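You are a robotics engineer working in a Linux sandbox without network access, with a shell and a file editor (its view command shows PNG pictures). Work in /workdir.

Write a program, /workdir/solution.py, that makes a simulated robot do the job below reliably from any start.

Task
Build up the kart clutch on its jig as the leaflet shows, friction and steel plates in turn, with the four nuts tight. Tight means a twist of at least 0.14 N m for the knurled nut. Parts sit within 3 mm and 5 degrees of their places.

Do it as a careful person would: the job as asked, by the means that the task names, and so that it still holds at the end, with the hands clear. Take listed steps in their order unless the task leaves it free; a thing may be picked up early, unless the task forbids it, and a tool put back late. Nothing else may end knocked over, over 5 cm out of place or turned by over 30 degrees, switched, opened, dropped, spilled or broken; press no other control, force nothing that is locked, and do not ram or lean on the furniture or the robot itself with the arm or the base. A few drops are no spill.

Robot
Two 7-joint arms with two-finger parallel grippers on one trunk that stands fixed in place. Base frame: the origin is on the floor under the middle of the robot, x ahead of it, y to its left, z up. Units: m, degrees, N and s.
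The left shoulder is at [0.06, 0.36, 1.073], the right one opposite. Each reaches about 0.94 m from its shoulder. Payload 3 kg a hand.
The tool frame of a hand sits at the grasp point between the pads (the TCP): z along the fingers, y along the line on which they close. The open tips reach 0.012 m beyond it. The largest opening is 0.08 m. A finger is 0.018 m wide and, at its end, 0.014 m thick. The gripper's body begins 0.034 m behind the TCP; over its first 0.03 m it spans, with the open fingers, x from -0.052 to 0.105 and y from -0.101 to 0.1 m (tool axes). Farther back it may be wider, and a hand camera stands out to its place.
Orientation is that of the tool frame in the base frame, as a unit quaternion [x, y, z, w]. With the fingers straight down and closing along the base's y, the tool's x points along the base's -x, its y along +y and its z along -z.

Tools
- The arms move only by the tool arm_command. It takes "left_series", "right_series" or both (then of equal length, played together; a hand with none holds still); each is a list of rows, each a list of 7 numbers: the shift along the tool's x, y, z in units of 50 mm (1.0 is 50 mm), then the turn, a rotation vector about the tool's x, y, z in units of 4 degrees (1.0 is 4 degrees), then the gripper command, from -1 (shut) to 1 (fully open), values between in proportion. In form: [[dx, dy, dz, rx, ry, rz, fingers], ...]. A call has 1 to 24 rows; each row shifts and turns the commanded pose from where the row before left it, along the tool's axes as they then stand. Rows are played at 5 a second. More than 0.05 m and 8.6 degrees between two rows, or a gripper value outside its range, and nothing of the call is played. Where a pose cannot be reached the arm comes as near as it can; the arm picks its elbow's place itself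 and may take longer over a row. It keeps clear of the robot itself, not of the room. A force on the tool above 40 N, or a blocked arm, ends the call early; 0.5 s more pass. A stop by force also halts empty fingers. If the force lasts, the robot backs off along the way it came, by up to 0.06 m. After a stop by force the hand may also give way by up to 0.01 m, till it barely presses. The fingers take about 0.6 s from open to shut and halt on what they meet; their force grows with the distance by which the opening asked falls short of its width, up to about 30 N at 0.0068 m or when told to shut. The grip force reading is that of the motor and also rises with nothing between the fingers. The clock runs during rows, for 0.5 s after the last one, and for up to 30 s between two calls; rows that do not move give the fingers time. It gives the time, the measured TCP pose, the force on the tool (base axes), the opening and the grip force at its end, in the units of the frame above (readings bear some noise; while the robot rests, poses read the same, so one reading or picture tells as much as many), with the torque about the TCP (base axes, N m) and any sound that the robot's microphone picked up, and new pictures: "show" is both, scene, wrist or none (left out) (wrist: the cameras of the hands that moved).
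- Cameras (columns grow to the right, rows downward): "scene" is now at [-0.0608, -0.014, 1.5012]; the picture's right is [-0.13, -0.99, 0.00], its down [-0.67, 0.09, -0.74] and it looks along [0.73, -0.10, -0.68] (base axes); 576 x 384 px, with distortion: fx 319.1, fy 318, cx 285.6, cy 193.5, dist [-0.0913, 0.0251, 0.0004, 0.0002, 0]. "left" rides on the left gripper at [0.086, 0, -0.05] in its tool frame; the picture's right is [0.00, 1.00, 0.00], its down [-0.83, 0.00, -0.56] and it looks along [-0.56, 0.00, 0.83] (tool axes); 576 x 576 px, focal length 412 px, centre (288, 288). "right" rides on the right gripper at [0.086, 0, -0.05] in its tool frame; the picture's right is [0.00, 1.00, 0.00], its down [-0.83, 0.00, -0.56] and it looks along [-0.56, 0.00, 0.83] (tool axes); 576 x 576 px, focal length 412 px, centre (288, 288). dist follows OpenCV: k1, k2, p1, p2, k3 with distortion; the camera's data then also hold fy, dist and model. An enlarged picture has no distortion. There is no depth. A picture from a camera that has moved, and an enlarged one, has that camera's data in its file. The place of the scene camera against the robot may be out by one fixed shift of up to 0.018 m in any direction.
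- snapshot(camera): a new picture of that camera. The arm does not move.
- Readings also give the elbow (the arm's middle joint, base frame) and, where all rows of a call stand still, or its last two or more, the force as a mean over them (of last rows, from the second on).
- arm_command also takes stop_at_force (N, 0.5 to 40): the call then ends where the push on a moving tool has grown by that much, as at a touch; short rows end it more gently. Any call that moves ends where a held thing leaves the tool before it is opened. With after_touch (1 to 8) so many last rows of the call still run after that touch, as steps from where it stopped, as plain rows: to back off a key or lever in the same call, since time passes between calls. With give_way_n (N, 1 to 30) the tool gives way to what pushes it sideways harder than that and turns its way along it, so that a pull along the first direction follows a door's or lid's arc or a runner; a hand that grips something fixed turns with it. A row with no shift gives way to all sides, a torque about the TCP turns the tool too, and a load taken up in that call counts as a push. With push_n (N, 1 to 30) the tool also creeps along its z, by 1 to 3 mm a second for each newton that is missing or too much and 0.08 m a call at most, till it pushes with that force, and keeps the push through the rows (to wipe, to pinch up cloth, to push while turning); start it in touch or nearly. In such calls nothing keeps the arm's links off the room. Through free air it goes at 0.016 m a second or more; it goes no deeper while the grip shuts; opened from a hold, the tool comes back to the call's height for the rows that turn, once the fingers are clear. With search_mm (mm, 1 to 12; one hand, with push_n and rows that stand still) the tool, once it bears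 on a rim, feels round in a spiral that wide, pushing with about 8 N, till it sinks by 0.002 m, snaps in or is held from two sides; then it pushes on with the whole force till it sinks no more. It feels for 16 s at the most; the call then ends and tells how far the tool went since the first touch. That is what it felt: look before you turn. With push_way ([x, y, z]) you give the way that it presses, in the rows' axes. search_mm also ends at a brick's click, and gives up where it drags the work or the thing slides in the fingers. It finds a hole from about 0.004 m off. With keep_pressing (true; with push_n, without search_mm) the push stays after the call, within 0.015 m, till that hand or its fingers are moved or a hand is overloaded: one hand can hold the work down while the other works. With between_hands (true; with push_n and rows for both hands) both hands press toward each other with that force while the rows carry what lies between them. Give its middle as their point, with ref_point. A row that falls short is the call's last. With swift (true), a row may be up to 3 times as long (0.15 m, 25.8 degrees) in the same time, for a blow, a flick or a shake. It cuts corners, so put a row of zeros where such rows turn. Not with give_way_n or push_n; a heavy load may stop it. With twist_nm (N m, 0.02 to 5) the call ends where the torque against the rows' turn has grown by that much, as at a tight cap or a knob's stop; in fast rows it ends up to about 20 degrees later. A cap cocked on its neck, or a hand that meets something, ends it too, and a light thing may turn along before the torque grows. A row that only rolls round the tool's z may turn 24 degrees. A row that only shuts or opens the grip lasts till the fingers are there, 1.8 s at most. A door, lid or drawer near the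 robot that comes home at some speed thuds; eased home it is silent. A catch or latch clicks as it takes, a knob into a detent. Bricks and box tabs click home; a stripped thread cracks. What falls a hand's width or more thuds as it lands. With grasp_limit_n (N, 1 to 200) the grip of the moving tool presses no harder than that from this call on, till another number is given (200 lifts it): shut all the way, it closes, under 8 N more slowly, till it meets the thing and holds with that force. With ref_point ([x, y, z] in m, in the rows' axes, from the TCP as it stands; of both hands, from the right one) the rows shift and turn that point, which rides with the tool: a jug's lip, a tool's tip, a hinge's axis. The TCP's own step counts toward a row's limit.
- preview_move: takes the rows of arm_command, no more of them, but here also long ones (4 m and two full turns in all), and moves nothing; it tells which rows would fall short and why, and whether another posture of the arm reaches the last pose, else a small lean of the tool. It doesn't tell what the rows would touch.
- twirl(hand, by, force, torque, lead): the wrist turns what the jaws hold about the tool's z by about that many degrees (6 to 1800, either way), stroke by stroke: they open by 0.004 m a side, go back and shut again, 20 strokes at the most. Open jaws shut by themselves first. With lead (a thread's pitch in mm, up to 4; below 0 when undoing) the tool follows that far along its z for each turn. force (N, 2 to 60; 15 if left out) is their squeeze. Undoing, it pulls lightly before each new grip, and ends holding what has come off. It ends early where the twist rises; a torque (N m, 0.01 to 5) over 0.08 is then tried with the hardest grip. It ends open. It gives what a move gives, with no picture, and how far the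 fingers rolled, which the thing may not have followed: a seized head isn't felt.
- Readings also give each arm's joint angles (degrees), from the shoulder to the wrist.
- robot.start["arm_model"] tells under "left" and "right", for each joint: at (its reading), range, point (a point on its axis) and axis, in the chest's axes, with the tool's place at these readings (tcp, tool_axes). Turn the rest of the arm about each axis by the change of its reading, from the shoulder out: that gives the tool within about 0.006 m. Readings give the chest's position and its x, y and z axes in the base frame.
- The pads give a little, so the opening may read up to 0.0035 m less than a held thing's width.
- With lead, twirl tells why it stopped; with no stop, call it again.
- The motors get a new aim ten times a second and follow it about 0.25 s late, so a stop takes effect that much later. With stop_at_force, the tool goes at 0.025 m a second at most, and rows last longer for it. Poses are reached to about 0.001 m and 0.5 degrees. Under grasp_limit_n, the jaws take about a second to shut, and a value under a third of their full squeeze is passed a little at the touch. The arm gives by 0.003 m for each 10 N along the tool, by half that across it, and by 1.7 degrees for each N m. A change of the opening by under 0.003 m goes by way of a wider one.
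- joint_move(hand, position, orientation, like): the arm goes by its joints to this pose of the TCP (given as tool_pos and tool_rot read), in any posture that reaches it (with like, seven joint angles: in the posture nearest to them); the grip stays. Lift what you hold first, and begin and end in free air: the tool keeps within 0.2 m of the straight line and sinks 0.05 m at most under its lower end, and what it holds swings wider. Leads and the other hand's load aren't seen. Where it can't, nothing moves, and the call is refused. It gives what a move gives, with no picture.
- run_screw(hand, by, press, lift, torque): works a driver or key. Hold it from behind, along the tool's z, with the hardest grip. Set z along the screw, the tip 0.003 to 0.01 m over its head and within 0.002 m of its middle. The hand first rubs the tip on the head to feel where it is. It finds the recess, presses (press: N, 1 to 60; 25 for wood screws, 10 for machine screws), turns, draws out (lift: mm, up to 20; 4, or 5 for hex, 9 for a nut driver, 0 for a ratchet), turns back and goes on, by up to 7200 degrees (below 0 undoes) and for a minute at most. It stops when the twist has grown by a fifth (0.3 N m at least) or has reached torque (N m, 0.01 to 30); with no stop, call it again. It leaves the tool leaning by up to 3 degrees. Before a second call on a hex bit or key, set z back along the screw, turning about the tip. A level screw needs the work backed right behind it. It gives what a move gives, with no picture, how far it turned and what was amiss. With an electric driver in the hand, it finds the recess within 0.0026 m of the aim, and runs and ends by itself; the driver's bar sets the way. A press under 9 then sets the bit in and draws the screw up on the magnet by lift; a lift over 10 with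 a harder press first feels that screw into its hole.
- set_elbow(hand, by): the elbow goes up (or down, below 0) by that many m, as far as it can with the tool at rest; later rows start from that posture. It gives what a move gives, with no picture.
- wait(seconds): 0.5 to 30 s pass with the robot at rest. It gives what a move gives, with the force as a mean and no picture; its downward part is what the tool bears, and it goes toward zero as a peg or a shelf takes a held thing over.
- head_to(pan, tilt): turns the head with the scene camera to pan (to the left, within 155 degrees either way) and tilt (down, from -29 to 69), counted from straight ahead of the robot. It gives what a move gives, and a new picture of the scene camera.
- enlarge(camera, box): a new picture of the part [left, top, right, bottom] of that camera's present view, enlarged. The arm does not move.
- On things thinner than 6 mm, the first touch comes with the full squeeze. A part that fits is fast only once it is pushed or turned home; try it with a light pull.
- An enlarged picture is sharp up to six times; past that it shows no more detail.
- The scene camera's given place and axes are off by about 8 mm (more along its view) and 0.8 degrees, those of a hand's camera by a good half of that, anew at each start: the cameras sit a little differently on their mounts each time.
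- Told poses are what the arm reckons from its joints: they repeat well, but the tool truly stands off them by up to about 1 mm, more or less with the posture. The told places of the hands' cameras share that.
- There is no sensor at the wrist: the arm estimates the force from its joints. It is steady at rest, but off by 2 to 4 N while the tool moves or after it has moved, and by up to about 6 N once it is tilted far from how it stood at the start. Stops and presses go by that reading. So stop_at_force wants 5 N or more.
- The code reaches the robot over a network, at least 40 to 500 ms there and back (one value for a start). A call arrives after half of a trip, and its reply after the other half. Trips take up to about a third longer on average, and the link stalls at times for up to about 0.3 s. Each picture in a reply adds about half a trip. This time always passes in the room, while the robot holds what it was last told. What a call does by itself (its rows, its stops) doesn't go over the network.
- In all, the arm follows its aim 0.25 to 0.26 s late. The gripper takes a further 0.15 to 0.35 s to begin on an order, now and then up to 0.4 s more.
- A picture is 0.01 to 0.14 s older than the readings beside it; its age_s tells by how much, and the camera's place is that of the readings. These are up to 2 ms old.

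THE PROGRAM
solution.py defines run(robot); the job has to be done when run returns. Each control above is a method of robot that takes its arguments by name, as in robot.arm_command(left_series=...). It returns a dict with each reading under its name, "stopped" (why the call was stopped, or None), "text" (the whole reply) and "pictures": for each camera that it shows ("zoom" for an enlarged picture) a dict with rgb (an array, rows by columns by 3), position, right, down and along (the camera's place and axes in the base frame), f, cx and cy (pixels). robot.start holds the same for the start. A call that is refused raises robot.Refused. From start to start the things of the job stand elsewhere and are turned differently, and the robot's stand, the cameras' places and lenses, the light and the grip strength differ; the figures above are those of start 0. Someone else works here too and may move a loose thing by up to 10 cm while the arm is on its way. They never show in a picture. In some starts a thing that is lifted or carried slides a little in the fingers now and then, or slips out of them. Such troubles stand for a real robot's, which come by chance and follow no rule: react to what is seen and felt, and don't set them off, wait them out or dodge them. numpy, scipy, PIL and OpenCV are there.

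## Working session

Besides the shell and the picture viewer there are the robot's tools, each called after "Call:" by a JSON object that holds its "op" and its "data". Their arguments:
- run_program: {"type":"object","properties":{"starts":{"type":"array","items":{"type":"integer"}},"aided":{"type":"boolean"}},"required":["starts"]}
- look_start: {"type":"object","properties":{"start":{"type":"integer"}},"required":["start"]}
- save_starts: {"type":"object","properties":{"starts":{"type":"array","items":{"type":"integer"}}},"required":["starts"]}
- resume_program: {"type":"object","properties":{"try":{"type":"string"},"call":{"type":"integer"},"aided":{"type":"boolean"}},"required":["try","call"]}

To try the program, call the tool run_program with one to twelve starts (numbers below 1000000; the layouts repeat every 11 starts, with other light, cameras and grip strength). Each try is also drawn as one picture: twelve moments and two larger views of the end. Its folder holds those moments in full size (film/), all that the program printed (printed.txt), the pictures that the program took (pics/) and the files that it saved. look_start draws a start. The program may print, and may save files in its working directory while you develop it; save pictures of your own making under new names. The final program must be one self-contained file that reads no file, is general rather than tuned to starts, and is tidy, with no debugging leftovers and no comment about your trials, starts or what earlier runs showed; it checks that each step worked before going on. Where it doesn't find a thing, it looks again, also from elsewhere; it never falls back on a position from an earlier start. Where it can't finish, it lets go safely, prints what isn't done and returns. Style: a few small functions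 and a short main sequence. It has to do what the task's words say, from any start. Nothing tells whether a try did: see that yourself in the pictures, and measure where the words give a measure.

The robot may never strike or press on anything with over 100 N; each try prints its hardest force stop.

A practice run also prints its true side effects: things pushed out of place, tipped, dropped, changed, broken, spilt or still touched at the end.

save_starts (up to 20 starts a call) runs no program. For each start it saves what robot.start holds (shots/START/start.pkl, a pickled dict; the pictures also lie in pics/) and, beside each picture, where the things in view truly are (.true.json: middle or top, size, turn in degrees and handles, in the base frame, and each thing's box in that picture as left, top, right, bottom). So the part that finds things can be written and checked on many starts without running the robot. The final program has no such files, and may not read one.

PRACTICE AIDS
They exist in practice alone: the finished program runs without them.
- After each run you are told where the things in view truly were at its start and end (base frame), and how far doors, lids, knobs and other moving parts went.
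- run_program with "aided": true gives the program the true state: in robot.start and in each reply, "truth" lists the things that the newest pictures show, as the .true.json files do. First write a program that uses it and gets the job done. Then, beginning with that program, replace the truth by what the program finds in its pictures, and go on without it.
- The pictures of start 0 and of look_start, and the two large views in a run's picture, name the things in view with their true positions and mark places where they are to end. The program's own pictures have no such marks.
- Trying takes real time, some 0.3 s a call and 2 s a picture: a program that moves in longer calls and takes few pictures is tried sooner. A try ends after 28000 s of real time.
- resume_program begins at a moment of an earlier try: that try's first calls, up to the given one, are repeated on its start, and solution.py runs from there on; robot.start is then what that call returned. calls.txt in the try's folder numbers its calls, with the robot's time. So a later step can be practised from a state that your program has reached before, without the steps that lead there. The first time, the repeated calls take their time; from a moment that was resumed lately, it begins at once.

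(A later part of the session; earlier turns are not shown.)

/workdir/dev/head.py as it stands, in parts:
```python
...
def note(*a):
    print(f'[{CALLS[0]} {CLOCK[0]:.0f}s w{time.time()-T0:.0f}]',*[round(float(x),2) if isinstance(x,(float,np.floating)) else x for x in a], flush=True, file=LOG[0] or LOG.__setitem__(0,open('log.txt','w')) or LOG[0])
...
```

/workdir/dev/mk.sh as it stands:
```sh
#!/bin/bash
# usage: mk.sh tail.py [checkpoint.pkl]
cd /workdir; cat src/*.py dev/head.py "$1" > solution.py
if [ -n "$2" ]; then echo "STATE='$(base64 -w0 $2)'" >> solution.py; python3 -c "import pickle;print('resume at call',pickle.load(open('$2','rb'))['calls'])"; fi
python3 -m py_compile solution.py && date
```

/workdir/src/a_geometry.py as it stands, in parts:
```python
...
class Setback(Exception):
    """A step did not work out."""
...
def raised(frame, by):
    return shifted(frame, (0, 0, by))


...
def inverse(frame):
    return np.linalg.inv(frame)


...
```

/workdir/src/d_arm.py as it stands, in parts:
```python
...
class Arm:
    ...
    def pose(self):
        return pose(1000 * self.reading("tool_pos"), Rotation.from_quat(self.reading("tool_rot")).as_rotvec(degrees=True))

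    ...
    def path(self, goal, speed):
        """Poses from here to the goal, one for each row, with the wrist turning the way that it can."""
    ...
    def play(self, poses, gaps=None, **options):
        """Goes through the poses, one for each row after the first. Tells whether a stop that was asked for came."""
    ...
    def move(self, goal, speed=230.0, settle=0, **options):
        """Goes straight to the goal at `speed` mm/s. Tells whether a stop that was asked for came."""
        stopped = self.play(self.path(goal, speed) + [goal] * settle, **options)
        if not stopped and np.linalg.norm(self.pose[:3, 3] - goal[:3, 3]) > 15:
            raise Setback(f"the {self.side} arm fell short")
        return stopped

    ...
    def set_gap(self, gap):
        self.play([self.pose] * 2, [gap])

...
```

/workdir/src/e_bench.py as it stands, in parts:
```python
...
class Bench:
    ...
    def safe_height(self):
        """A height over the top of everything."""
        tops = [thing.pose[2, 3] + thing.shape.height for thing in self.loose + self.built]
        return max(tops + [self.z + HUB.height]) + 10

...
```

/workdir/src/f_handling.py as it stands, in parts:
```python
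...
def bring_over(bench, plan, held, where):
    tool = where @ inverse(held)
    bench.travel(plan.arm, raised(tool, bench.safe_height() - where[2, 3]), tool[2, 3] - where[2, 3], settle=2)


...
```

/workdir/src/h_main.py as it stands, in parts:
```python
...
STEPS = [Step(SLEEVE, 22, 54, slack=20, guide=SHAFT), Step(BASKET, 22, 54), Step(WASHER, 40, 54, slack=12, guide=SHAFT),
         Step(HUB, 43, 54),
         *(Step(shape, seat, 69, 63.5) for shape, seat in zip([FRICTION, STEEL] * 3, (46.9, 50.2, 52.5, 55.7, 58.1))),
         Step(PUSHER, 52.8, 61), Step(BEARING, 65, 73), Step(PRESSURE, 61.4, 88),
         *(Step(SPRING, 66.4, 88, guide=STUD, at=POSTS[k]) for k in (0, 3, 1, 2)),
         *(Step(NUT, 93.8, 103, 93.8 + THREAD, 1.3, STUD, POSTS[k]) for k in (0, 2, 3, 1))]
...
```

Call:
{"op": "run_program", "data": {"starts": [11,15,23,27,32,35,36], "aided": true}}

```text
start 11: the program ran to its end; ended at 1284 s after 597 calls; force stops 0; side effects: none; picture: runs/026_start11/film.png
truly, at the start (base frame, m): bronze sleeve middle [0.738, -0.082, 0.749], turned -93.0 degrees; clutch basket middle [0.856, -0.331, 0.763], turned -112.0 degrees; thrust washer middle [0.723, -0.242, 0.75], turned -93.0 degrees; clutch hub middle [0.95, -0.494, 0.77], turned -79.0 degrees; friction plate middle [0.658, 0.036, 0.754], turned -95.0 degrees; steel plate middle [0.688, -0.361, 0.753], turned -80.0 degrees; friction plate middle [0.672, 0.195, 0.754], turned -95.0 degrees; steel plate middle [0.715, -0.519, 0.753], turned -80.0 degrees; friction plate middle [0.83, 0.15, 0.754], turned -78.0 degrees; pusher middle [0.724, -0.129, 0.758], turned -91.0 degrees; release bearing middle [0.717, -0.178, 0.744], turned -101.0 degrees; pressure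 plate middle [0.862, -0.006, 0.76], turned -78.0 degrees; clutch spring middle [0.667, -0.059, 0.754], turned -96.0 degrees; clutch spring middle [0.68, -0.131, 0.754], turned -96.0 degrees; clutch spring middle [0.655, -0.198, 0.754], turned -80.0 degrees; clutch spring middle [0.656, -0.252, 0.754], turned -100.0 degrees
truly, at the end (base frame, m): bronze sleeve middle [0.835, -0.17, 0.771], turned -172.0 degrees; clutch basket middle [0.835, -0.17, 0.785], turned -47.0 degrees; clutch hub middle [0.835, -0.17, 0.813], turned -2.0 degrees; friction plate middle [0.834, -0.17, 0.789], turned -92.0 degrees; friction plate middle [0.834, -0.17, 0.794], turned -137.0 degrees; friction plate middle [0.834, -0.17, 0.799], turned -92.0 degrees; pusher middle [0.835, -0.17, 0.803], turned -108.0 degrees; release bearing middle [0.835, -0.17, 0.809], turned -149.0 degrees; pressure plate middle [0.834, -0.17, 0.809], turned 178.0 degrees; clutch spring middle [0.853, -0.19, 0.82], turned -80.0 degrees; clutch spring middle [0.815, -0.188, 0.82], turned -68.0 degrees; clutch spring middle [0.854, -0.151, 0.82], turned -59.0 degrees; clutch spring middle [0.816, -0.15, 0.82], turned -81.0 degrees; knurled nut middle [0.854, -0.19, 0.839], turned -101.0 degrees; knurled nut middle [0.815, -0.189, 0.839], turned -158.0 degrees; knurled nut middle [0.855, -0.151, 0.839], turned -145.0 degrees
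Looking again, as the clutch basket is not where it was.
Looking again, as the left arm was stopped in row 13 (left hand): the held thing left the tool; the commanded pose is now the measured one.
The clutch is built up and its four nuts are tight.

start 15: the program ran to its end; ended at 1364 s after 631 calls; force stops 0; side effects: none; picture: runs/026_start15/film.png
truly, at the start (base frame, m): bronze sleeve middle [0.727, -0.073, 0.749], turned -102.0 degrees; clutch basket middle [0.847, -0.317, 0.763], turned -107.0 degrees; thrust washer middle [0.72, -0.24, 0.75], turned -90.0 degrees; clutch hub middle [0.832, -0.515, 0.77], turned -59.0 degrees; friction plate middle [0.722, 0.057, 0.754], turned -81.0 degrees; steel plate middle [0.664, -0.374, 0.753], turned -87.0 degrees; friction plate middle [0.697, 0.215, 0.754], turned -81.0 degrees; steel plate middle [0.671, -0.534, 0.753], turned -87.0 degrees; friction plate middle [0.881, 0.205, 0.754], turned -91.0 degrees; pusher middle [0.735, -0.133, 0.758], turned -86.0 degrees; release bearing middle [0.713, -0.185, 0.744], turned -92.0 degrees; pressure plate middle [0.879, 0.045, 0.76], turned -91.0 degrees; clutch spring middle [0.677, -0.08, 0.754], turned -81.0 degrees; clutch spring middle [0.671, -0.152, 0.754], turned -67.0 degrees; clutch spring middle [0.651, -0.19, 0.754], turned -80.0 degrees; clutch spring middle [0.658, -0.253, 0.754], turned -82.0 degrees
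truly, at the end (base frame, m): bronze sleeve middle [0.835, -0.17, 0.771], turned -134.0 degrees; clutch basket middle [0.836, -0.17, 0.785], turned -93.0 degrees; clutch hub middle [0.835, -0.17, 0.813], turned -2.0 degrees; friction plate middle [0.836, -0.171, 0.789], turned -92.0 degrees; friction plate middle [0.836, -0.171, 0.794], turned -92.0 degrees; friction plate middle [0.836, -0.171, 0.799], turned -93.0 degrees; pusher middle [0.835, -0.171, 0.803], turned -104.0 degrees; release bearing middle [0.835, -0.171, 0.809], turned -138.0 degrees; pressure plate middle [0.835, -0.17, 0.809], turned -2.0 degrees; clutch spring middle [0.814, -0.189, 0.82], turned -70.0 degrees; clutch spring middle [0.853, -0.19, 0.82], turned -44.0 degrees; clutch spring middle [0.854, -0.152, 0.82], turned -53.0 degrees; clutch spring middle [0.816, -0.151, 0.82], turned -71.0 degrees; knurled nut middle [0.855, -0.152, 0.839], turned -143.0 degrees; knurled nut middle [0.815, -0.189, 0.839], turned -157.0 degrees; knurled nut middle [0.854, -0.191, 0.839], turned -114.0 degrees
Looking again, as the friction plate slipped out of the fingers.
Looking again, as the left arm was stopped in row 3 (left hand): the held thing left the tool; the commanded pose is now the measured one.
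The clutch is built up and its four nuts are tight.

start 23: the program ran to its end; ended at 1222 s after 581 calls; force stops 0; side effects: none; picture: runs/026_start23/film.png
truly, at the start (base frame, m): bronze sleeve middle [0.756, -0.087, 0.749], turned -73.0 degrees; clutch basket middle [0.87, -0.35, 0.763], turned -84.0 degrees; thrust washer middle [0.732, -0.291, 0.75], turned -90.0 degrees; clutch hub middle [0.865, -0.579, 0.77], turned -93.0 degrees; friction plate middle [0.689, 0.057, 0.754], turned -77.0 degrees; steel plate middle [0.683, -0.403, 0.753], turned -82.0 degrees; friction plate middle [0.654, 0.213, 0.754], turned -77.0 degrees; steel plate middle [0.706, -0.562, 0.753], turned -82.0 degrees; friction plate middle [0.845, 0.188, 0.754], turned -88.0 degrees; pusher middle [0.723, -0.135, 0.758], turned -90.0 degrees; release bearing middle [0.743, -0.225, 0.744], turned -67.0 degrees; pressure plate middle [0.851, 0.028, 0.76], turned -88.0 degrees; clutch spring middle [0.724, -0.042, 0.754], turned -66.0 degrees; clutch spring middle [0.67, -0.117, 0.754], turned -107.0 degrees; clutch spring middle [0.71, -0.086, 0.754], turned -81.0 degrees; clutch spring middle [0.651, -0.158, 0.754], turned -99.0 degrees
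truly, at the end (base frame, m): clutch basket middle [0.835, -0.17, 0.785], turned -49.0 degrees; clutch hub middle [0.835, -0.17, 0.813], turned -2.0 degrees; friction plate middle [0.835, -0.17, 0.789], turned -93.0 degrees; friction plate middle [0.835, -0.17, 0.794], turned -93.0 degrees; friction plate middle [0.835, -0.17, 0.799], turned -93.0 degrees; pusher middle [0.834, -0.17, 0.803], turned -77.0 degrees; release bearing middle [0.834, -0.17, 0.809], turned -82.0 degrees; pressure plate middle [0.835, -0.17, 0.809], turned -92.0 degrees; clutch spring middle [0.816, -0.151, 0.82], turned -47.0 degrees; clutch spring middle [0.853, -0.19, 0.82], turned -78.0 degrees; clutch spring middle [0.814, -0.189, 0.82], turned -129.0 degrees; clutch spring middle [0.854, -0.151, 0.82], turned -71.0 degrees; knurled nut middle [0.854, -0.191, 0.839], turned -121.0 degrees; knurled nut middle [0.816, -0.15, 0.839], turned -94.0 degrees; knurled nut middle [0.815, -0.189, 0.839], turned -88.0 degrees; knurled nut middle [0.855, -0.152, 0.839], turned -89.0 degrees
The clutch is built up and its four nuts are tight.

start 27: the program ran to its end; ended at 1230 s after 590 calls; force stops 0; side effects: none; picture: runs/026_start27/film.png
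truly, at the start (base frame, m): bronze sleeve middle [0.708, -0.049, 0.749], turned -74.0 degrees; clutch basket middle [0.856, -0.36, 0.763], turned -64.0 degrees; thrust washer middle [0.727, -0.249, 0.75], turned -98.0 degrees; clutch hub middle [0.817, -0.551, 0.77], turned -112.0 degrees; friction plate middle [0.677, 0.073, 0.754], turned -92.0 degrees; steel plate middle [0.639, -0.39, 0.753], turned -90.0 degrees; friction plate middle [0.683, 0.233, 0.754], turned -92.0 degrees; steel plate middle [0.639, -0.55, 0.753], turned -90.0 degrees; friction plate middle [0.833, 0.134, 0.754], turned -80.0 degrees; pusher middle [0.716, -0.12, 0.758], turned -76.0 degrees; release bearing middle [0.739, -0.185, 0.744], turned -94.0 degrees; pressure plate middle [0.862, -0.023, 0.76], turned -80.0 degrees; clutch spring middle [0.652, -0.032, 0.754], turned -96.0 degrees; clutch spring middle [0.662, -0.12, 0.754], turned -91.0 degrees; clutch spring middle [0.752, -0.074, 0.754], turned -88.0 degrees; clutch spring middle [0.725, -0.372, 0.754], turned -116.0 degrees
truly, at the end (base frame, m): bronze sleeve middle [0.835, -0.17, 0.771], turned -76.0 degrees; clutch basket middle [0.836, -0.17, 0.785], turned -48.0 degrees; clutch hub middle [0.835, -0.17, 0.813], turned -93.0 degrees; friction plate middle [0.835, -0.17, 0.789], turned -93.0 degrees; friction plate middle [0.835, -0.17, 0.794], turned -93.0 degrees; friction plate middle [0.835, -0.17, 0.799], turned -93.0 degrees; pusher middle [0.834, -0.171, 0.803], turned -98.0 degrees; release bearing middle [0.834, -0.17, 0.809], turned -106.0 degrees; pressure plate middle [0.835, -0.17, 0.809], turned -93.0 degrees; clutch spring middle [0.854, -0.19, 0.82], turned -80.0 degrees; clutch spring middle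 [0.817, -0.151, 0.82], turned -170.0 degrees; clutch spring middle [0.814, -0.189, 0.82], turned -32.0 degrees; clutch spring middle [0.854, -0.152, 0.82], turned -77.0 degrees; knurled nut middle [0.817, -0.15, 0.839], turned -156.0 degrees; knurled nut middle [0.853, -0.191, 0.839], turned -96.0 degrees; knurled nut middle [0.855, -0.152, 0.839], turned -153.0 degrees
Looking again, as the release bearing is not where it was.
The clutch is built up and its four nuts are tight.

start 32: the program ran to its end; ended at 1148 s after 589 calls; force stops 0; side effects: none; picture: runs/026_start32/film.png
truly, at the start (base frame, m): bronze sleeve middle [0.754, -0.091, 0.749], turned -107.0 degrees; clutch basket middle [0.856, -0.385, 0.763], turned -89.0 degrees; thrust washer middle [0.72, -0.24, 0.75], turned -90.0 degrees; clutch hub middle [0.881, -0.56, 0.77], turned -92.0 degrees; friction plate middle [0.658, 0.023, 0.754], turned -91.0 degrees; steel plate middle [0.646, -0.351, 0.753], turned -79.0 degrees; friction plate middle [0.659, 0.183, 0.754], turned -91.0 degrees; steel plate middle [0.675, -0.508, 0.753], turned -79.0 degrees; friction plate middle [0.826, 0.158, 0.754], turned -92.0 degrees; pusher middle [0.721, -0.14, 0.758], turned -93.0 degrees; release bearing middle [0.725, -0.188, 0.744], turned -90.0 degrees; pressure plate middle [0.821, -0.002, 0.76], turned -92.0 degrees; clutch spring middle [0.697, -0.096, 0.754], turned -112.0 degrees; clutch spring middle [0.677, -0.155, 0.754], turned -103.0 degrees; clutch spring middle [0.782, -0.294, 0.754], turned -66.0 degrees; clutch spring middle [0.669, -0.235, 0.754], turned -80.0 degrees
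truly, at the end (base frame, m): bronze sleeve middle [0.835, -0.17, 0.771], turned -62.0 degrees; clutch basket middle [0.836, -0.17, 0.785], turned -93.0 degrees; clutch hub middle [0.835, -0.17, 0.813], turned 88.0 degrees; friction plate middle [0.835, -0.17, 0.789], turned -93.0 degrees; friction plate middle [0.835, -0.17, 0.794], turned -93.0 degrees; friction plate middle [0.835, -0.169, 0.799], turned -93.0 degrees; pusher middle [0.835, -0.17, 0.803], turned -79.0 degrees; release bearing middle [0.835, -0.17, 0.809], turned -152.0 degrees; pressure plate middle [0.835, -0.17, 0.809], turned -92.0 degrees; clutch spring middle [0.815, -0.188, 0.82], turned -37.0 degrees; clutch spring middle [0.854, -0.189, 0.82], turned -92.0 degrees; clutch spring middle [0.816, -0.151, 0.82], turned -69.0 degrees; clutch spring middle [0.854, -0.152, 0.82], turned -52.0 degrees; knurled nut middle [0.816, -0.15, 0.839], turned -104.0 degrees; knurled nut middle [0.815, -0.189, 0.839], turned -143.0 degrees; knurled nut middle [0.855, -0.151, 0.839], turned -133.0 degrees
Looking again, as the clutch spring is not where it was.
The clutch is built up and its four nuts are tight.

start 35: the program ran to its end; ended at 1242 s after 594 calls; force stops 0; side effects: none; picture: runs/026_start35/film.png
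truly, at the start (base frame, m): bronze sleeve middle [0.731, -0.071, 0.749], turned -73.0 degrees; clutch basket middle [0.852, -0.343, 0.763], turned -108.0 degrees; thrust washer middle [0.72, -0.24, 0.75], turned -90.0 degrees; clutch hub middle [0.913, -0.535, 0.77], turned -54.0 degrees; friction plate middle [0.652, 0.036, 0.754], turned -96.0 degrees; steel plate middle [0.661, -0.356, 0.753], turned -83.0 degrees; friction plate middle [0.669, 0.196, 0.754], turned -96.0 degrees; steel plate middle [0.68, -0.515, 0.753], turned -83.0 degrees; friction plate middle [0.839, 0.177, 0.754], turned -83.0 degrees; pusher middle [0.713, -0.123, 0.758], turned -90.0 degrees; release bearing middle [0.709, -0.176, 0.744], turned -81.0 degrees; pressure plate middle [0.859, 0.018, 0.76], turned -83.0 degrees; clutch spring middle [0.672, -0.08, 0.754], turned -95.0 degrees; clutch spring middle [0.746, -0.015, 0.754], turned -94.0 degrees; clutch spring middle [0.657, -0.187, 0.754], turned -82.0 degrees; clutch spring middle [0.749, -0.173, 0.754], turned -80.0 degrees
truly, at the end (base frame, m): bronze sleeve middle [0.835, -0.171, 0.771], turned -94.0 degrees; clutch basket middle [0.835, -0.171, 0.785], turned -93.0 degrees; clutch hub middle [0.835, -0.17, 0.813], turned -93.0 degrees; friction plate middle [0.835, -0.171, 0.789], turned -93.0 degrees; friction plate middle [0.835, -0.171, 0.794], turned -138.0 degrees; friction plate middle [0.835, -0.171, 0.799], turned -93.0 degrees; pusher middle [0.834, -0.171, 0.803], turned -109.0 degrees; release bearing middle [0.834, -0.17, 0.809], turned -129.0 degrees; pressure plate middle [0.835, -0.17, 0.809], turned -94.0 degrees; clutch spring middle [0.853, -0.19, 0.82], turned -80.0 degrees; clutch spring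 middle [0.855, -0.151, 0.82], turned -85.0 degrees; clutch spring middle [0.814, -0.188, 0.82], turned -56.0 degrees; clutch spring middle [0.816, -0.151, 0.82], turned -78.0 degrees; knurled nut middle [0.816, -0.15, 0.839], turned -123.0 degrees; knurled nut middle [0.855, -0.152, 0.839], turned -139.0 degrees; knurled nut middle [0.853, -0.191, 0.839], turned -107.0 degrees
Looking again, as the right arm was stopped in row 1 (right hand): the held thing left the tool; the commanded pose is now the measured one.
The clutch is built up and its four nuts are tight.

start 36: the program ran to its end; ended at 1081 s after 562 calls; force stops 0; side effects: none; picture: runs/026_start36/film.png
truly, at the start (base frame, m): bronze sleeve middle [0.862, -0.079, 0.749], turned -98.0 degrees; clutch basket middle [0.856, -0.327, 0.763], turned -121.0 degrees; thrust washer middle [0.723, -0.244, 0.75], turned -79.0 degrees; clutch hub middle [0.86, -0.58, 0.77], turned -75.0 degrees; friction plate middle [0.679, 0.044, 0.754], turned -81.0 degrees; steel plate middle [0.647, -0.386, 0.753], turned -87.0 degrees; friction plate middle [0.653, 0.202, 0.754], turned -81.0 degrees; steel plate middle [0.655, -0.545, 0.753], turned -87.0 degrees; friction plate middle [0.82, 0.239, 0.754], turned -82.0 degrees; pusher middle [0.718, -0.107, 0.758], turned -86.0 degrees; release bearing middle [0.788, -0.074, 0.744], turned -59.0 degrees; pressure plate middle [0.843, 0.08, 0.76], turned -82.0 degrees; clutch spring middle [0.717, -0.173, 0.754], turned -101.0 degrees; clutch spring middle [0.665, -0.127, 0.754], turned -75.0 degrees; clutch spring middle [0.655, -0.216, 0.754], turned -81.0 degrees; clutch spring middle [0.678, -0.168, 0.754], turned -109.0 degrees
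truly, at the end (base frame, m): bronze sleeve middle [0.835, -0.171, 0.771], turned -101.0 degrees; clutch basket middle [0.835, -0.171, 0.785], turned -94.0 degrees; clutch hub middle [0.835, -0.17, 0.813], turned -3.0 degrees; friction plate middle [0.835, -0.171, 0.789], turned -94.0 degrees; friction plate middle [0.835, -0.171, 0.794], turned -94.0 degrees; steel plate middle [0.835, -0.17, 0.797], turned -93.0 degrees; friction plate middle [0.835, -0.171, 0.799], turned -94.0 degrees; pusher middle [0.835, -0.171, 0.803], turned -108.0 degrees; release bearing middle [0.835, -0.171, 0.809], turned -106.0 degrees; pressure plate middle [0.835, -0.17, 0.809], turned -94.0 degrees; clutch spring middle [0.854, -0.152, 0.82], turned -76.0 degrees; clutch spring middle [0.814, -0.188, 0.82], turned -50.0 degrees; clutch spring middle [0.853, -0.19, 0.82], turned -53.0 degrees; clutch spring middle [0.816, -0.15, 0.82], turned -96.0 degrees; knurled nut middle [0.855, -0.152, 0.839], turned -142.0 degrees; knurled nut middle [0.817, -0.15, 0.839], turned -135.0 degrees
The clutch is built up and its four nuts are tight.
```

```bash
cd /workdir; python3 dev/brief.py 026
```

```text
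== 026_start11
<<felt True 739.7 738.89 [-3.2  0.9  0.8]>> 
    X pusher [ 723.51 -128.3 747.91] yaw 0.0 tilt 0.0 q 0.65 [-0.04 0.72 0.21] True T[724, -129, 748, 768] y-91.0 t0 S20
58 basket r 0 h0.16 [10.38, -4.68, -0.0] <<the clutch basket is not where it was>> s0.17 dz0.24 t0.4 s0.15 dz-0.12 t0.1 
    X clutch basket [ 939.63 -328.34 740.19] yaw 22.0 tilt 0.0 q 0.73 [0.84 0.81 0.49] True T[940, -329, 740, 787] y-114.0 t0 S20
76 basket r 28 h0.70 gap6.0 i0.39 dz-1.04 t1.0 LOW(0.24,0.47,0.83) F-1.4
250 pusher r 4 h0.67 gap8.4 i0.65 dz-3.99 t0.5 lu lu LOW(0.25,-0.23,0.52) F2.1 s0.66 dz-0.08 t0.3
288 pressure plate l -35 h0.72 gap33.1 <<the left arm was stopped in row 13 (left hand): the held thing>> s0.36 dz-0.11 t0.2 s0.33 dz-0.01 t0.2 
    X pressure plate [646.85 31.07 751.04] yaw 0.9 tilt 0.0 q 0.70 [ 0.84 0.21 -0.66] True T[647, 30, 752, 768] y-179.0 t0 S20
   The clutch is built up and its four nuts are tight.
== 026_start15
<<felt True 740.2 739.71 [ 0.3 -1.2  0. ]>> S20
210 friction plate l 14 h0.58 lu gap56.3 i0.57 dz0.46 t3.7 lu LOW(0.51,-0.37,-0.59) F-0.3 <<the friction plate slipped out of the fingers>> s0.22 dz-0.12 t0.6 s0.19 dz-0.06 t0.3 
    X friction plate [709.08 92.82 751.48] yaw 1.0 tilt 0.0 q 0.72 [ 0.8 0.59 -0.72] True T[708, 92, 752, 755] y-89.0 t0 S20
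300 pressure plate l -35 h0.67 lu gap32.9 i0.69 dz0.21 t0.6 <<the left arm was stopped in row 3 (left hand): the held thing >> s0.37 dz0.16 t0.4 s0.31 dz0.05 t0.2 
    X pressure plate [757.18 74.67 750.64] yaw 3.0 tilt 11.8 q 0.72 [-3.22 -0.36 -1.56] True T[759, 74, 739, 779] y3.0 t12 S20
   The clutch is built up and its four nuts are tight.
== 026_start23
<<felt True 739.6 739.3 [-0.3  0.   0. ]>> 
    X pusher [ 721.99 -134.28 747.81] yaw 0.0 tilt 0.0 q 0.69 [-0.17 0.32 0.21] True T[723, -135, 748, 768] y-90.0 t0 S20
   The clutch is built up and its four nuts are tight.
== 026_start27
<<felt True 739.6 739.57 [ 0.1  0.3 -0.3]>> 
    X pusher [ 716.61 -120.17 747.7 ] yaw 0.0 tilt 0.0 q 0.63 [-0.21 0.21 0.1 ] True T[716, -120, 748, 768] y-76.0 t0 S20
256 release bearing r 4 h0.14 [0.4, 5.26, -0.0] <<the release bearing is not where it was>> s0.32 dz27.51 t0.5 s0.18 dz-0.43 t0.1 
    X release bearing [ 628.39 -127.69 738.04] yaw 0.0 tilt 0.0 q 0.79 [ 0.68 0.04 -1.56] True T[627, -128, 740, 748] y-85.0 t0 S20
   The clutch is built up and its four nuts are tight.
== 026_start32
<<felt True 740.0 740.3 [ 0.3 -1.   0. ]>> 
    X pusher [ 721.75 -139.85 747.72] yaw 0.0 tilt 0.0 q 0.62 [ 0.88 0.49 -0.28] True T[721, -140, 748, 768] y-93.0 t0 
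    X clutch spring [ 781.47 -294.09 740.53] yaw 0.0 tilt 0.0 q 0.72 [0.5 0.72 0.53] True T[782, -294, 740, 768] y-66.0 t0 S20
297 spring r 14 h0.21 [4.0, 3.76, -0.0] <<the clutch spring is not where it was>> s0.42 dz25.43 t0.8 s0.30 dz25.14 t0.1 
    X clutch spring [ 671.62 -100.59 740.96] yaw 0.0 tilt 0.0 q 0.66 [-0.35 0.22 0.96] True T[672, -101, 740, 768] y-105.0 t0 S20
   The clutch is built up and its four nuts are tight.
== 026_start35
<<felt True 740.0 740.71 [-0.4  0.1 -1.5]>> 
    X pusher [ 713.04 -122.33 748.05] yaw 0.0 tilt 0.0 q 0.69 [0.08 1.1 0.05] True T[713, -123, 748, 768] y-90.0 t0 
    X clutch spring [745.68 -14.88 740.07] yaw -0.0 tilt 0.0 q 0.73 [-1.45 0.5 0.07] True T[746, -15, 740, 768] y-94.0 t0 
    X thrust washer [ 720.17 -240.33 748.92] yaw -0.0 tilt 0.0 q 0.74 [-0.55 0.73 -0.08] True T[720, -240, 749, 752] y-90.0 t0 
    X clutch spring [ 749.54 -172.87 739.9 ] yaw 0.0 tilt 0.0 q 0.73 [-0.7 0.99 -0.1 ] True T[749, -173, 740, 768] y-80.0 t0 S20
78 basket r 0 h0.68 gap5.8 <<the right arm was stopped in row 1 (right hand): the held thin>> s0.19 dz-0.01 t0.2 s0.19 dz0.04 t0.5 
    X clutch basket [ 842.46 -353.17 740.11] yaw 72.0 tilt 0.0 q 0.71 [1.18 0.43 0.11] True T[842, -353, 740, 787] y-107.0 t0 S20
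492 nut r 10 h0.76 gap20.2 i0.73 dz-1.63 t0.8 A0.56(-0.53,-0.3,-0.16) LOW(0.36,0.32,2.45) F0.4 i0.71 dz-0.51 t0.1 A0.49(-0.58,0.06,-0.06) LOW(-0.55,-0.02,-0.16) F-1.6 {2351TTT} s0.64 dz0.18 t0.8
   The clutch is built up and its four nuts are tight.
== 026_start36
<<felt True 740.8 740.58 [-0.5 -0.1  1.2]>> S20
   The clutch is built up and its four nuts are tight.
```

```bash
cd /workdir; grep -n -A12 "PICK pressure plate left" runs/026_start11/log.txt | cut -c1-260; echo; grep -n -A12 "PICK pressure plate left" runs/026_start15/log.txt | cut -c1-260; echo; grep -n -A9 "PICK friction plate left" runs/026_start15/log.txt | cut -c1-260; sed -n 288,300p runs/026_start11/calls.txt | cut -c1-200; grep -h "PICK.*left" runs/026*/log.txt runs/023*/log.txt | cut -c1-150
```

```text
128:[288 586s w829] PICK pressure plate left lean -35 merit 13.07 yaws 162 54 tilt 0.0
129-[292 595s w838] hover pressure plate [861.37  -5.81 751.7 ] yaw 101.6 tilt 0.0 q 0.72 [0.63 0.09 0.  ] T[862, -6, 752, 768] y-78.0 t0
130-[295 602s w843] shut 33.1 32.6 [0.04 0.12 0.21] [-1.9 -1.9  1.3]
131-[301 618s w861] SETBACK the left arm was stopped in row 13 (left hand): the held thing left the tool; the commanded pose is now the measured one
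132-[307 626s w869] seat pressure plate [ 834.47 -169.27  800.99] yaw 1.0 tilt 0.2 q 0.36 [-0.18 -0.04 -0.11] [0.36, 0.34] False T[647, 30, 752, 768] y-179.0 t0
133-[310 631s w874] seat pressure plate [ 834.46 -169.46  801.09] yaw 0.4 tilt 0.2 q 0.33 [-0.2  -0.23 -0.01] [0.33, 0.38] False T[647, 30, 752, 768] y-179.0 t0
134-[319 652s w907] examined pressure plate [646.85  31.07 751.04] yaw 0.9 tilt 0.0 q 0.70 [ 0.84  0.21 -0.66] True T[647, 30, 752, 768] y-179.0 t0
135-[319 652s w907] survey 20 [('ed nut', 592, -104, 0.81), ('ed nut', 599, -265, 0.79), ('ed nut', 612, -186, 0.73), ('ed nut', 638, -129, 0.71), ('spring', 666, -58, 0.65), ('spring', 655, -252, 0.65), ('spring', 655, -198, 0.63), ('spring', 679, -131, 0.63)
136-[319 652s w907] PICK pressure plate right lean 7 merit 22.57 yaws 1 0 tilt 0.0
137-[322 662s w916] hover pressure plate [647.19  31.38 751.04] yaw 1.0 tilt 0.0 q 0.66 [0.34 0.31 0.  ] T[647, 30, 752, 768] y-179.0 t0
138-[325 668s w922] shut 33.6 33.0 [-0.17  0.14 -0.75] [-4.5 -1.9 -1.1]
139-[328 673s w929] in hand pressure plate [ 833.62 -169.2   852.54] yaw 0.1 tilt 0.3 q 0.64 [-0.67  0.68  0.2 ] [-0.11 -0.01  0.46] T[834, -170, 853, 869] y-180.0 t0
140-[330 678s w940] lowered [ 0.07  0.62 -0.25] [-2.3 -0.8  0.9]

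127:[300 599s w861] PICK pressure plate left lean -35 merit 13.19 yaws 150 -112 tilt 0.0
128-[304 609s w871] hover pressure plate [878.62  45.76 752.2 ] yaw 89.4 tilt 0.0 q 0.67 [-1.34  0.39  0.  ] T[879, 45, 752, 768] y-91.0 t0
129-[305 612s w874] line up [ 0.3  -0.94 -0.09]
130-[309 617s w879] shut 32.9 42.9 [-0.1   0.06  0.51] [-2.1 -0.6  0.3]
131-[312 624s w890] in hand pressure plate [722.81  58.26 853.02] yaw -169.9 tilt 0.6 q 0.69 [0.19 1.17 0.21] [ 0.61 -0.02  2.07] T[723, 59, 852, 869] y10.0 t0
132-[316 636s w900] SETBACK the left arm was stopped in row 3 (left hand): the held thing left the tool; the commanded pose is now the measured one
133-[322 644s w908] seat pressure plate [ 835.17 -170.11  801.76] yaw -0.9 tilt 0.4 q 0.37 [-0.13 -0.03  0.16] [0.37, 0.39] False T[759, 74, 739, 779] y3.0 t12
134-[326 650s w914] seat pressure plate [ 835.34 -170.04  801.65] yaw -0.4 tilt 0.2 q 0.31 [0.04 0.04 0.05] [0.31, 0.33] False T[759, 74, 739, 779] y3.0 t12
135-[335 672s w949] examined pressure plate [757.18  74.67 750.64] yaw 3.0 tilt 11.8 q 0.72 [-3.22 -0.36 -1.56] True T[759, 74, 739, 779] y3.0 t12
136-[335 672s w949] survey 20 [('ed nut', 601, -276, 0.79), ('ed nut', 591, -48, 0.77), ('ed nut', 598, -179, 0.69), ('spring', 658, -253, 0.68), ('ed nut', 611, -125, 0.68), ('spring', 651, -190, 0.64), ('spring', 671, -152, 0.64), ('spring', 677, -79, 0.64),
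137:[338 687s w960] PICK pressure plate left lean 7 merit 22.57 yaws 3 8 tilt 11.81
138-[341 693s w967] hover pressure plate [758.56  74.46 750.64] yaw 2.8 tilt 11.8 q 0.57 [ 1.38 -0.21  0.  ] T[759, 74, 739, 779] y3.0 t12
139-[344 700s w973] shut 33.7 42.9 [-0.1  -0.44  0.08] [-0.6  1.4 -0.3]
140-[347 704s w980] in hand pressure plate [720.9   57.58 853.31] yaw 8.2 tilt 0.3 q 0.60 [-1.18  0.09  0.65] [ 0.04  0.04 -0.06] T[720, 57, 852, 869] y8.0 t0
141-[349 710s w990] lowered [0.64 0.32 0.51] [ 0.6 -0.7  0.2]
142-[355 721s w998] PICK pressure plate right lean 7 merit 22.64 yaws 8 -1 tilt 0.0
143-[358 727s w1005] hover pressure plate [722.55  57.98 752.2 ] yaw 8.3 tilt 0.0 q 0.73 [ 0.5  0.5 -0. ] T[722, 57, 752, 768] y8.0 t0
144-[361 734s w1012] shut 33.7 43.3 [ 0.76 -0.04  0.19] [ 1.7  0.9 -1.4]
145-[364 739s w1018] in hand pressure plate [ 836.12 -169.35  853.25] yaw -0.8 tilt 0.3 q 0.66 [ 0.18  0.84 -0.35] [-0.05  0.   -0.02] T[836, -170, 853, 870] y-1.0 t0
146-[365 741s w1021] line up [0.75 0.1  0.05]
147-[368 746s w1030] lowered [ 0.05  0.9  -0.45] [ 1.3  0.2 -1.8]
148-[372 750s w1038] seat pressure plate [ 835.29 -169.52  801.46] yaw -0.6 tilt 0.2 q 0.68 [-0.01  0.56 -0.14] [0.68, 0.69] True T[835, -170, 801, 817] y0.0 t0
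149-[372 750s w1038]   again clutch basket [ 835.33 -170.37  762.39] yaw -0.3 tilt 0.3 q 0.78 [ 0.09  0.16 -0.  ]

60:[151 300s w488] PICK friction plate left lean 0 merit 24.21 yaws 9 8 tilt 0.0
61-[154 305s w494] hover friction plate [698.45 215.46 752.2 ] yaw 8.8 tilt 0.0 q 0.63 [ 1.22 -0.1   0.  ] T[697, 215, 752, 755] y-81.0 t0
62-[157 316s w501] shut 54.4 0.1 [-0.15  0.74  0.5 ] [-0.1  0.3  0.1]
63-[160 320s w509] in hand friction plate [721.19  57.52 853.75] yaw 8.2 tilt 0.2 q 0.60 [-0.48  0.04  0.95] [-0.02  0.06  0.19] T[720, 57, 853, 857] y-82.0 t0
64-[161 325s w517] line up [-0.78  0.15  0.05]
65-[164 329s w521] lowered [-0.08 -0.35  0.45] [-2.3  1.1  2.8]
66-[170 341s w532] PICK friction plate right lean 4 merit 18.09 yaws 8 0 tilt 0.0
67-[173 347s w537] hover friction plate [720.78  57.54 752.2 ] yaw 8.1 tilt 0.0 q 0.73 [-1.27  0.07 -0.  ] T[721, 57, 752, 755] y-82.0 t0
68-[174 350s w539] line up [-0.45 -0.65  0.1 ]
69-[178 359s w548] shut 54.4 0.0 [ 0.05 -0.25  0.7 ] [ 0.5 -0.9  0. ]
--
87:[210 418s w624] PICK friction plate left lean 14 merit 11.86 yaws 0 8 tilt 0.0
88-[213 424s w632] hover friction plate [882.88 204.8  752.2 ] yaw -0.7 tilt 0.0 q 0.58 [ 1.1  -0.68  0.  ] T[881, 205, 752, 755] y-91.0 t0
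89-[214 427s w635] line up [-0.41  0.67  0.28]
90-[218 436s w646] shut 56.3 0.1 [0.09 0.07 0.28] [-0.4  1.3  1.3]
91-[221 441s w654] in hand friction plate [720.62  57.32 852.97] yaw 7.9 tilt 3.7 q 0.57 [-0.77 -0.17  0.46] [-0.67  3.79 -0.02] T[721, 57, 849, 859] y-82.0 t3
92-[222 447s w659] line up [ 0.91 -0.07  0.01]
93-[225 451s w662] lowered [ 0.51 -0.37 -0.59] [ 0.   0.3 -0.3]
94-[230 460s w670] SETBACK the friction plate slipped out of the fingers
95-[236 468s w680] seat friction plate [ 835.28 -170.62  798.18] yaw -0.6 tilt 0.6 q 0.22 [-0.07 -0.02 -0.12] [0.22, 0.23] False T[836, -171, 792, 796] y-90.0 t0
96-[240 474s w687] seat friction plate [ 835.22 -170.49  798.24] yaw -0.7 tilt 0.3 q 0.19 [-0.12  0.11 -0.06] [0.19, 0.25] False T[836, -171, 792, 796] y-90.0 t0
288 586.1 s joint_move
289 591.6 s arm_command
290 593.1 s arm_command
291 595.0 s arm_command
292 595.1 s enlarge
293 598.3 s arm_command
294 599.9 s arm_command
295 601.8 s arm_command
296 603.5 s arm_command
297 609.2 s arm_command
298 612.7 s arm_command
299 613.8 s arm_command
300 617.1 s arm_command
[218 458s w677] PICK friction plate left lean 7 merit 19.02 yaws 12 -6 tilt 0.0
[288 586s w829] PICK pressure plate left lean -35 merit 13.07 yaws 162 54 tilt 0.0
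[151 300s w488] PICK friction plate left lean 0 merit 24.21 yaws 9 8 tilt 0.0
[210 418s w624] PICK friction plate left lean 14 merit 11.86 yaws 0 8 tilt 0.0
[300 599s w861] PICK pressure plate left lean -35 merit 13.19 yaws 150 -112 tilt 0.0
[338 687s w960] PICK pressure plate left lean 7 merit 22.57 yaws 3 8 tilt 11.81
[159 308s w504] PICK friction plate left lean 0 merit 24.15 yaws 12 10 tilt 0.0
[214 419s w647] PICK friction plate left lean 7 merit 18.25 yaws 2 10 tilt 0.0
[284 549s w819] PICK pressure plate left lean 28 merit 18.36 yaws -28 -20 tilt 0.0
[151 295s w492] PICK friction plate left lean 0 merit 24.42 yaws -2 -4 tilt 0.0
[204 403s w628] PICK friction plate left lean 7 merit 17.58 yaws 10 -4 tilt 0.0
[212 388s w603] PICK friction plate left lean 0 merit 21.08 yaws -2 -2 tilt 0.0
[229 464s w704] PICK friction plate left lean 7 merit 18.75 yaws 7 -4 tilt 0.0
[298 590s w860] PICK pressure plate left lean 28 merit 16.37 yaws -22 -34 tilt 0.0
[198 353s w559] PICK friction plate left lean 0 merit 24.23 yaws 9 8 tilt 0.0
[267 470s w730] PICK pressure plate left lean 21 merit 20.41 yaws -21 -22 tilt 0.0
[189 387s w537] PICK friction plate left lean 0 merit 24.38 yaws -5 -4 tilt 0.0
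[240 492s w635] PICK friction plate left lean 7 merit 18.92 yaws 12 -4 tilt 0.0
[306 618s w769] PICK pressure plate left lean -35 merit 12.97 yaws 162 56 tilt 0.0
[329 675s w830] PICK pressure plate left lean -35 merit 12.96 yaws 162 56 tilt 0.0
[351 728s w889] PICK pressure plate left lean -35 merit 12.99 yaws 162 56 tilt 0.0
[374 782s w958] PICK pressure plate left lean -35 merit 12.97 yaws 162 56 tilt 0.0
[397 839s w1029] PICK pressure plate left lean -35 merit 12.94 yaws 162 56 tilt 0.0
[420 895s w1110] PICK pressure plate left lean -35 merit 12.92 yaws 162 56 tilt 0.0
[441 949s w1183] PICK pressure plate left lean -35 merit 12.98 yaws 162 56 tilt 0.0
[463 1004s w1256] PICK pressure plate left lean -35 merit 12.98 yaws 162 56 tilt 0.0
[185 374s w507] PICK friction plate left lean 0 merit 24.22 yaws 9 8 tilt 0.0
[225 418s w549] PICK friction plate left lean 7 merit 17.57 yaws -1 -6 tilt 0.0
[298 539s w668] PICK pressure plate left lean 28 merit 18.36 yaws -31 -36 tilt 0.0
[185 342s w492] PICK friction plate left lean 0 merit 24.41 yaws -5 -6 tilt 0.0
[239 443s w588] PICK friction plate left lean 7 merit 19.07 yaws 6 -6 tilt 0.0
[211 449s w583] PICK friction plate left lean 0 merit 21.06 yaws -2 2 tilt 0.0
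[275 578s w712] PICK pressure plate left lean 21 merit 19.95 yaws -32 -28 tilt 0.0
[222 466s w575] PICK friction plate left lean 0 merit 21.07 yaws 12 0 tilt 0.0
[290 599s w701] PICK pressure plate left lean -35 merit 14.04 yaws 162 60 tilt 0.0
```

```bash
cd /workdir; for f in runs/0[12]*/log.txt; do grep -A7 "PICK pressure plate left lean -" $f | grep -E "PICK|SETBACK|lowered" | cut -c1-130 | sed "s|^|$(basename $(dirname $f)) |"; done | head -70; sed -n 310,318p runs/026_start15/calls.txt; ls runs/026_start15/film
```

```text
023_start11 [306 618s w769] PICK pressure plate left lean -35 merit 12.97 yaws 162 56 tilt 0.0
023_start11 [311 634s w781] SETBACK the left arm fell short
023_start11 [329 675s w830] PICK pressure plate left lean -35 merit 12.96 yaws 162 56 tilt 0.0
023_start11 [334 690s w841] SETBACK the left arm fell short
023_start11 [351 728s w889] PICK pressure plate left lean -35 merit 12.99 yaws 162 56 tilt 0.0
023_start11 [356 742s w904] SETBACK the left arm fell short
023_start11 [374 782s w958] PICK pressure plate left lean -35 merit 12.97 yaws 162 56 tilt 0.0
023_start11 [379 799s w974] SETBACK the left arm fell short
023_start11 [397 839s w1029] PICK pressure plate left lean -35 merit 12.94 yaws 162 56 tilt 0.0
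023_start11 [402 854s w1046] SETBACK the left arm fell short
023_start11 [420 895s w1110] PICK pressure plate left lean -35 merit 12.92 yaws 162 56 tilt 0.0
023_start11 [425 910s w1125] SETBACK the left arm fell short
023_start11 [441 949s w1183] PICK pressure plate left lean -35 merit 12.98 yaws 162 56 tilt 0.0
023_start11 [446 964s w1195] SETBACK the left arm fell short
023_start11 [463 1004s w1256] PICK pressure plate left lean -35 merit 12.98 yaws 162 56 tilt 0.0
023_start11 [468 1019s w1270] SETBACK the left arm fell short
023_start20 [290 599s w701] PICK pressure plate left lean -35 merit 14.04 yaws 162 60 tilt 0.0
023_start20 [303 634s w737] lowered [-0.07  0.15  0.23] [ 1.  -1.6 -2.1]
023_start20 [308 644s w743] PICK pressure plate right lean 7 merit 22.58 yaws 0 0 tilt 0.0
026_start11 [288 586s w829] PICK pressure plate left lean -35 merit 13.07 yaws 162 54 tilt 0.0
026_start11 [301 618s w861] SETBACK the left arm was stopped in row 13 (left hand): the held thing left the tool; the commanded pose is now th
026_start15 [300 599s w861] PICK pressure plate left lean -35 merit 13.19 yaws 150 -112 tilt 0.0
026_start15 [316 636s w900] SETBACK the left arm was stopped in row 3 (left hand): the held thing left the tool; the commanded pose is now the
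310 619.2 s arm_command
311 623.5 s arm_command
312 623.8 s enlarge
313 626.9 s arm_command
314 628.6 s arm_command
315 633.6 s arm_command
316 636.5 s joint_move
317 637.7 s arm_command
318 638.6 s arm_command
00_0s.png
01_45s.png
02_87s.png
03_166s.png
04_232s.png
05_333s.png
06_417s.png
07_592s.png
08_813s.png
09_1004s.png
10_1175s.png
11_1364s.png
```

```bash
cd /workdir; cat > dev/t_drop.py <<'EOF'

DROPS={}
_lower=lower
def lower(bench, plan, held, entry, slack, guide):
    key=len(bench.built)
    if key in DROPS and plan.thing.shape is STEPS[key].shape:
        u=DROPS.pop(key); arm=plan.arm
        tool=plan.end@inverse(held); here=arm.pose
        up=bench.safe_height()-plan.start[2,3]; top=raised(tool,bench.safe_height()-plan.end[2,3])
        if u<0.35: arm.move(raised(here,up*u/0.35+3),150)
        elif u<0.8:
            arm.move(raised(here,up),150); p=arm.path(top,230); n=max(2,int(len(p)*(u-0.35)/0.45))
            arm.play(p[:n])
        else:
            bring_over(bench,plan,held,plan.end); arm.move(raised(top,-(u-0.8)/0.2*max(top[2,3]-tool[2,3]-entry-3,0)),100)
        note('DROP',plan.thing.shape.name,u,(arm.pose@held)[:3,3])
        arm.set_gap(plan.grip.width+plan.grip.room); arm.move(arm.pose,settle=3)
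        raise Setback('it was dropped for a test')
    return _lower(bench, plan, held, entry, slack, guide)
_run=run
def run(robot):
    rng=np.random.default_rng(int(robot.start['pictures']['scene']['rgb'].sum())+SEED)
    for k in range(20):
        if rng.random()<(0.5 if k<12 else 0.3): DROPS[k]=rng.random()
    note('drops',{k:round(v,2) for k,v in DROPS.items()})
    _run(robot)
SEED=1
EOF
dev/mk.sh dev/t_drop.py
```

```text
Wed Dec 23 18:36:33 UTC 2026
```

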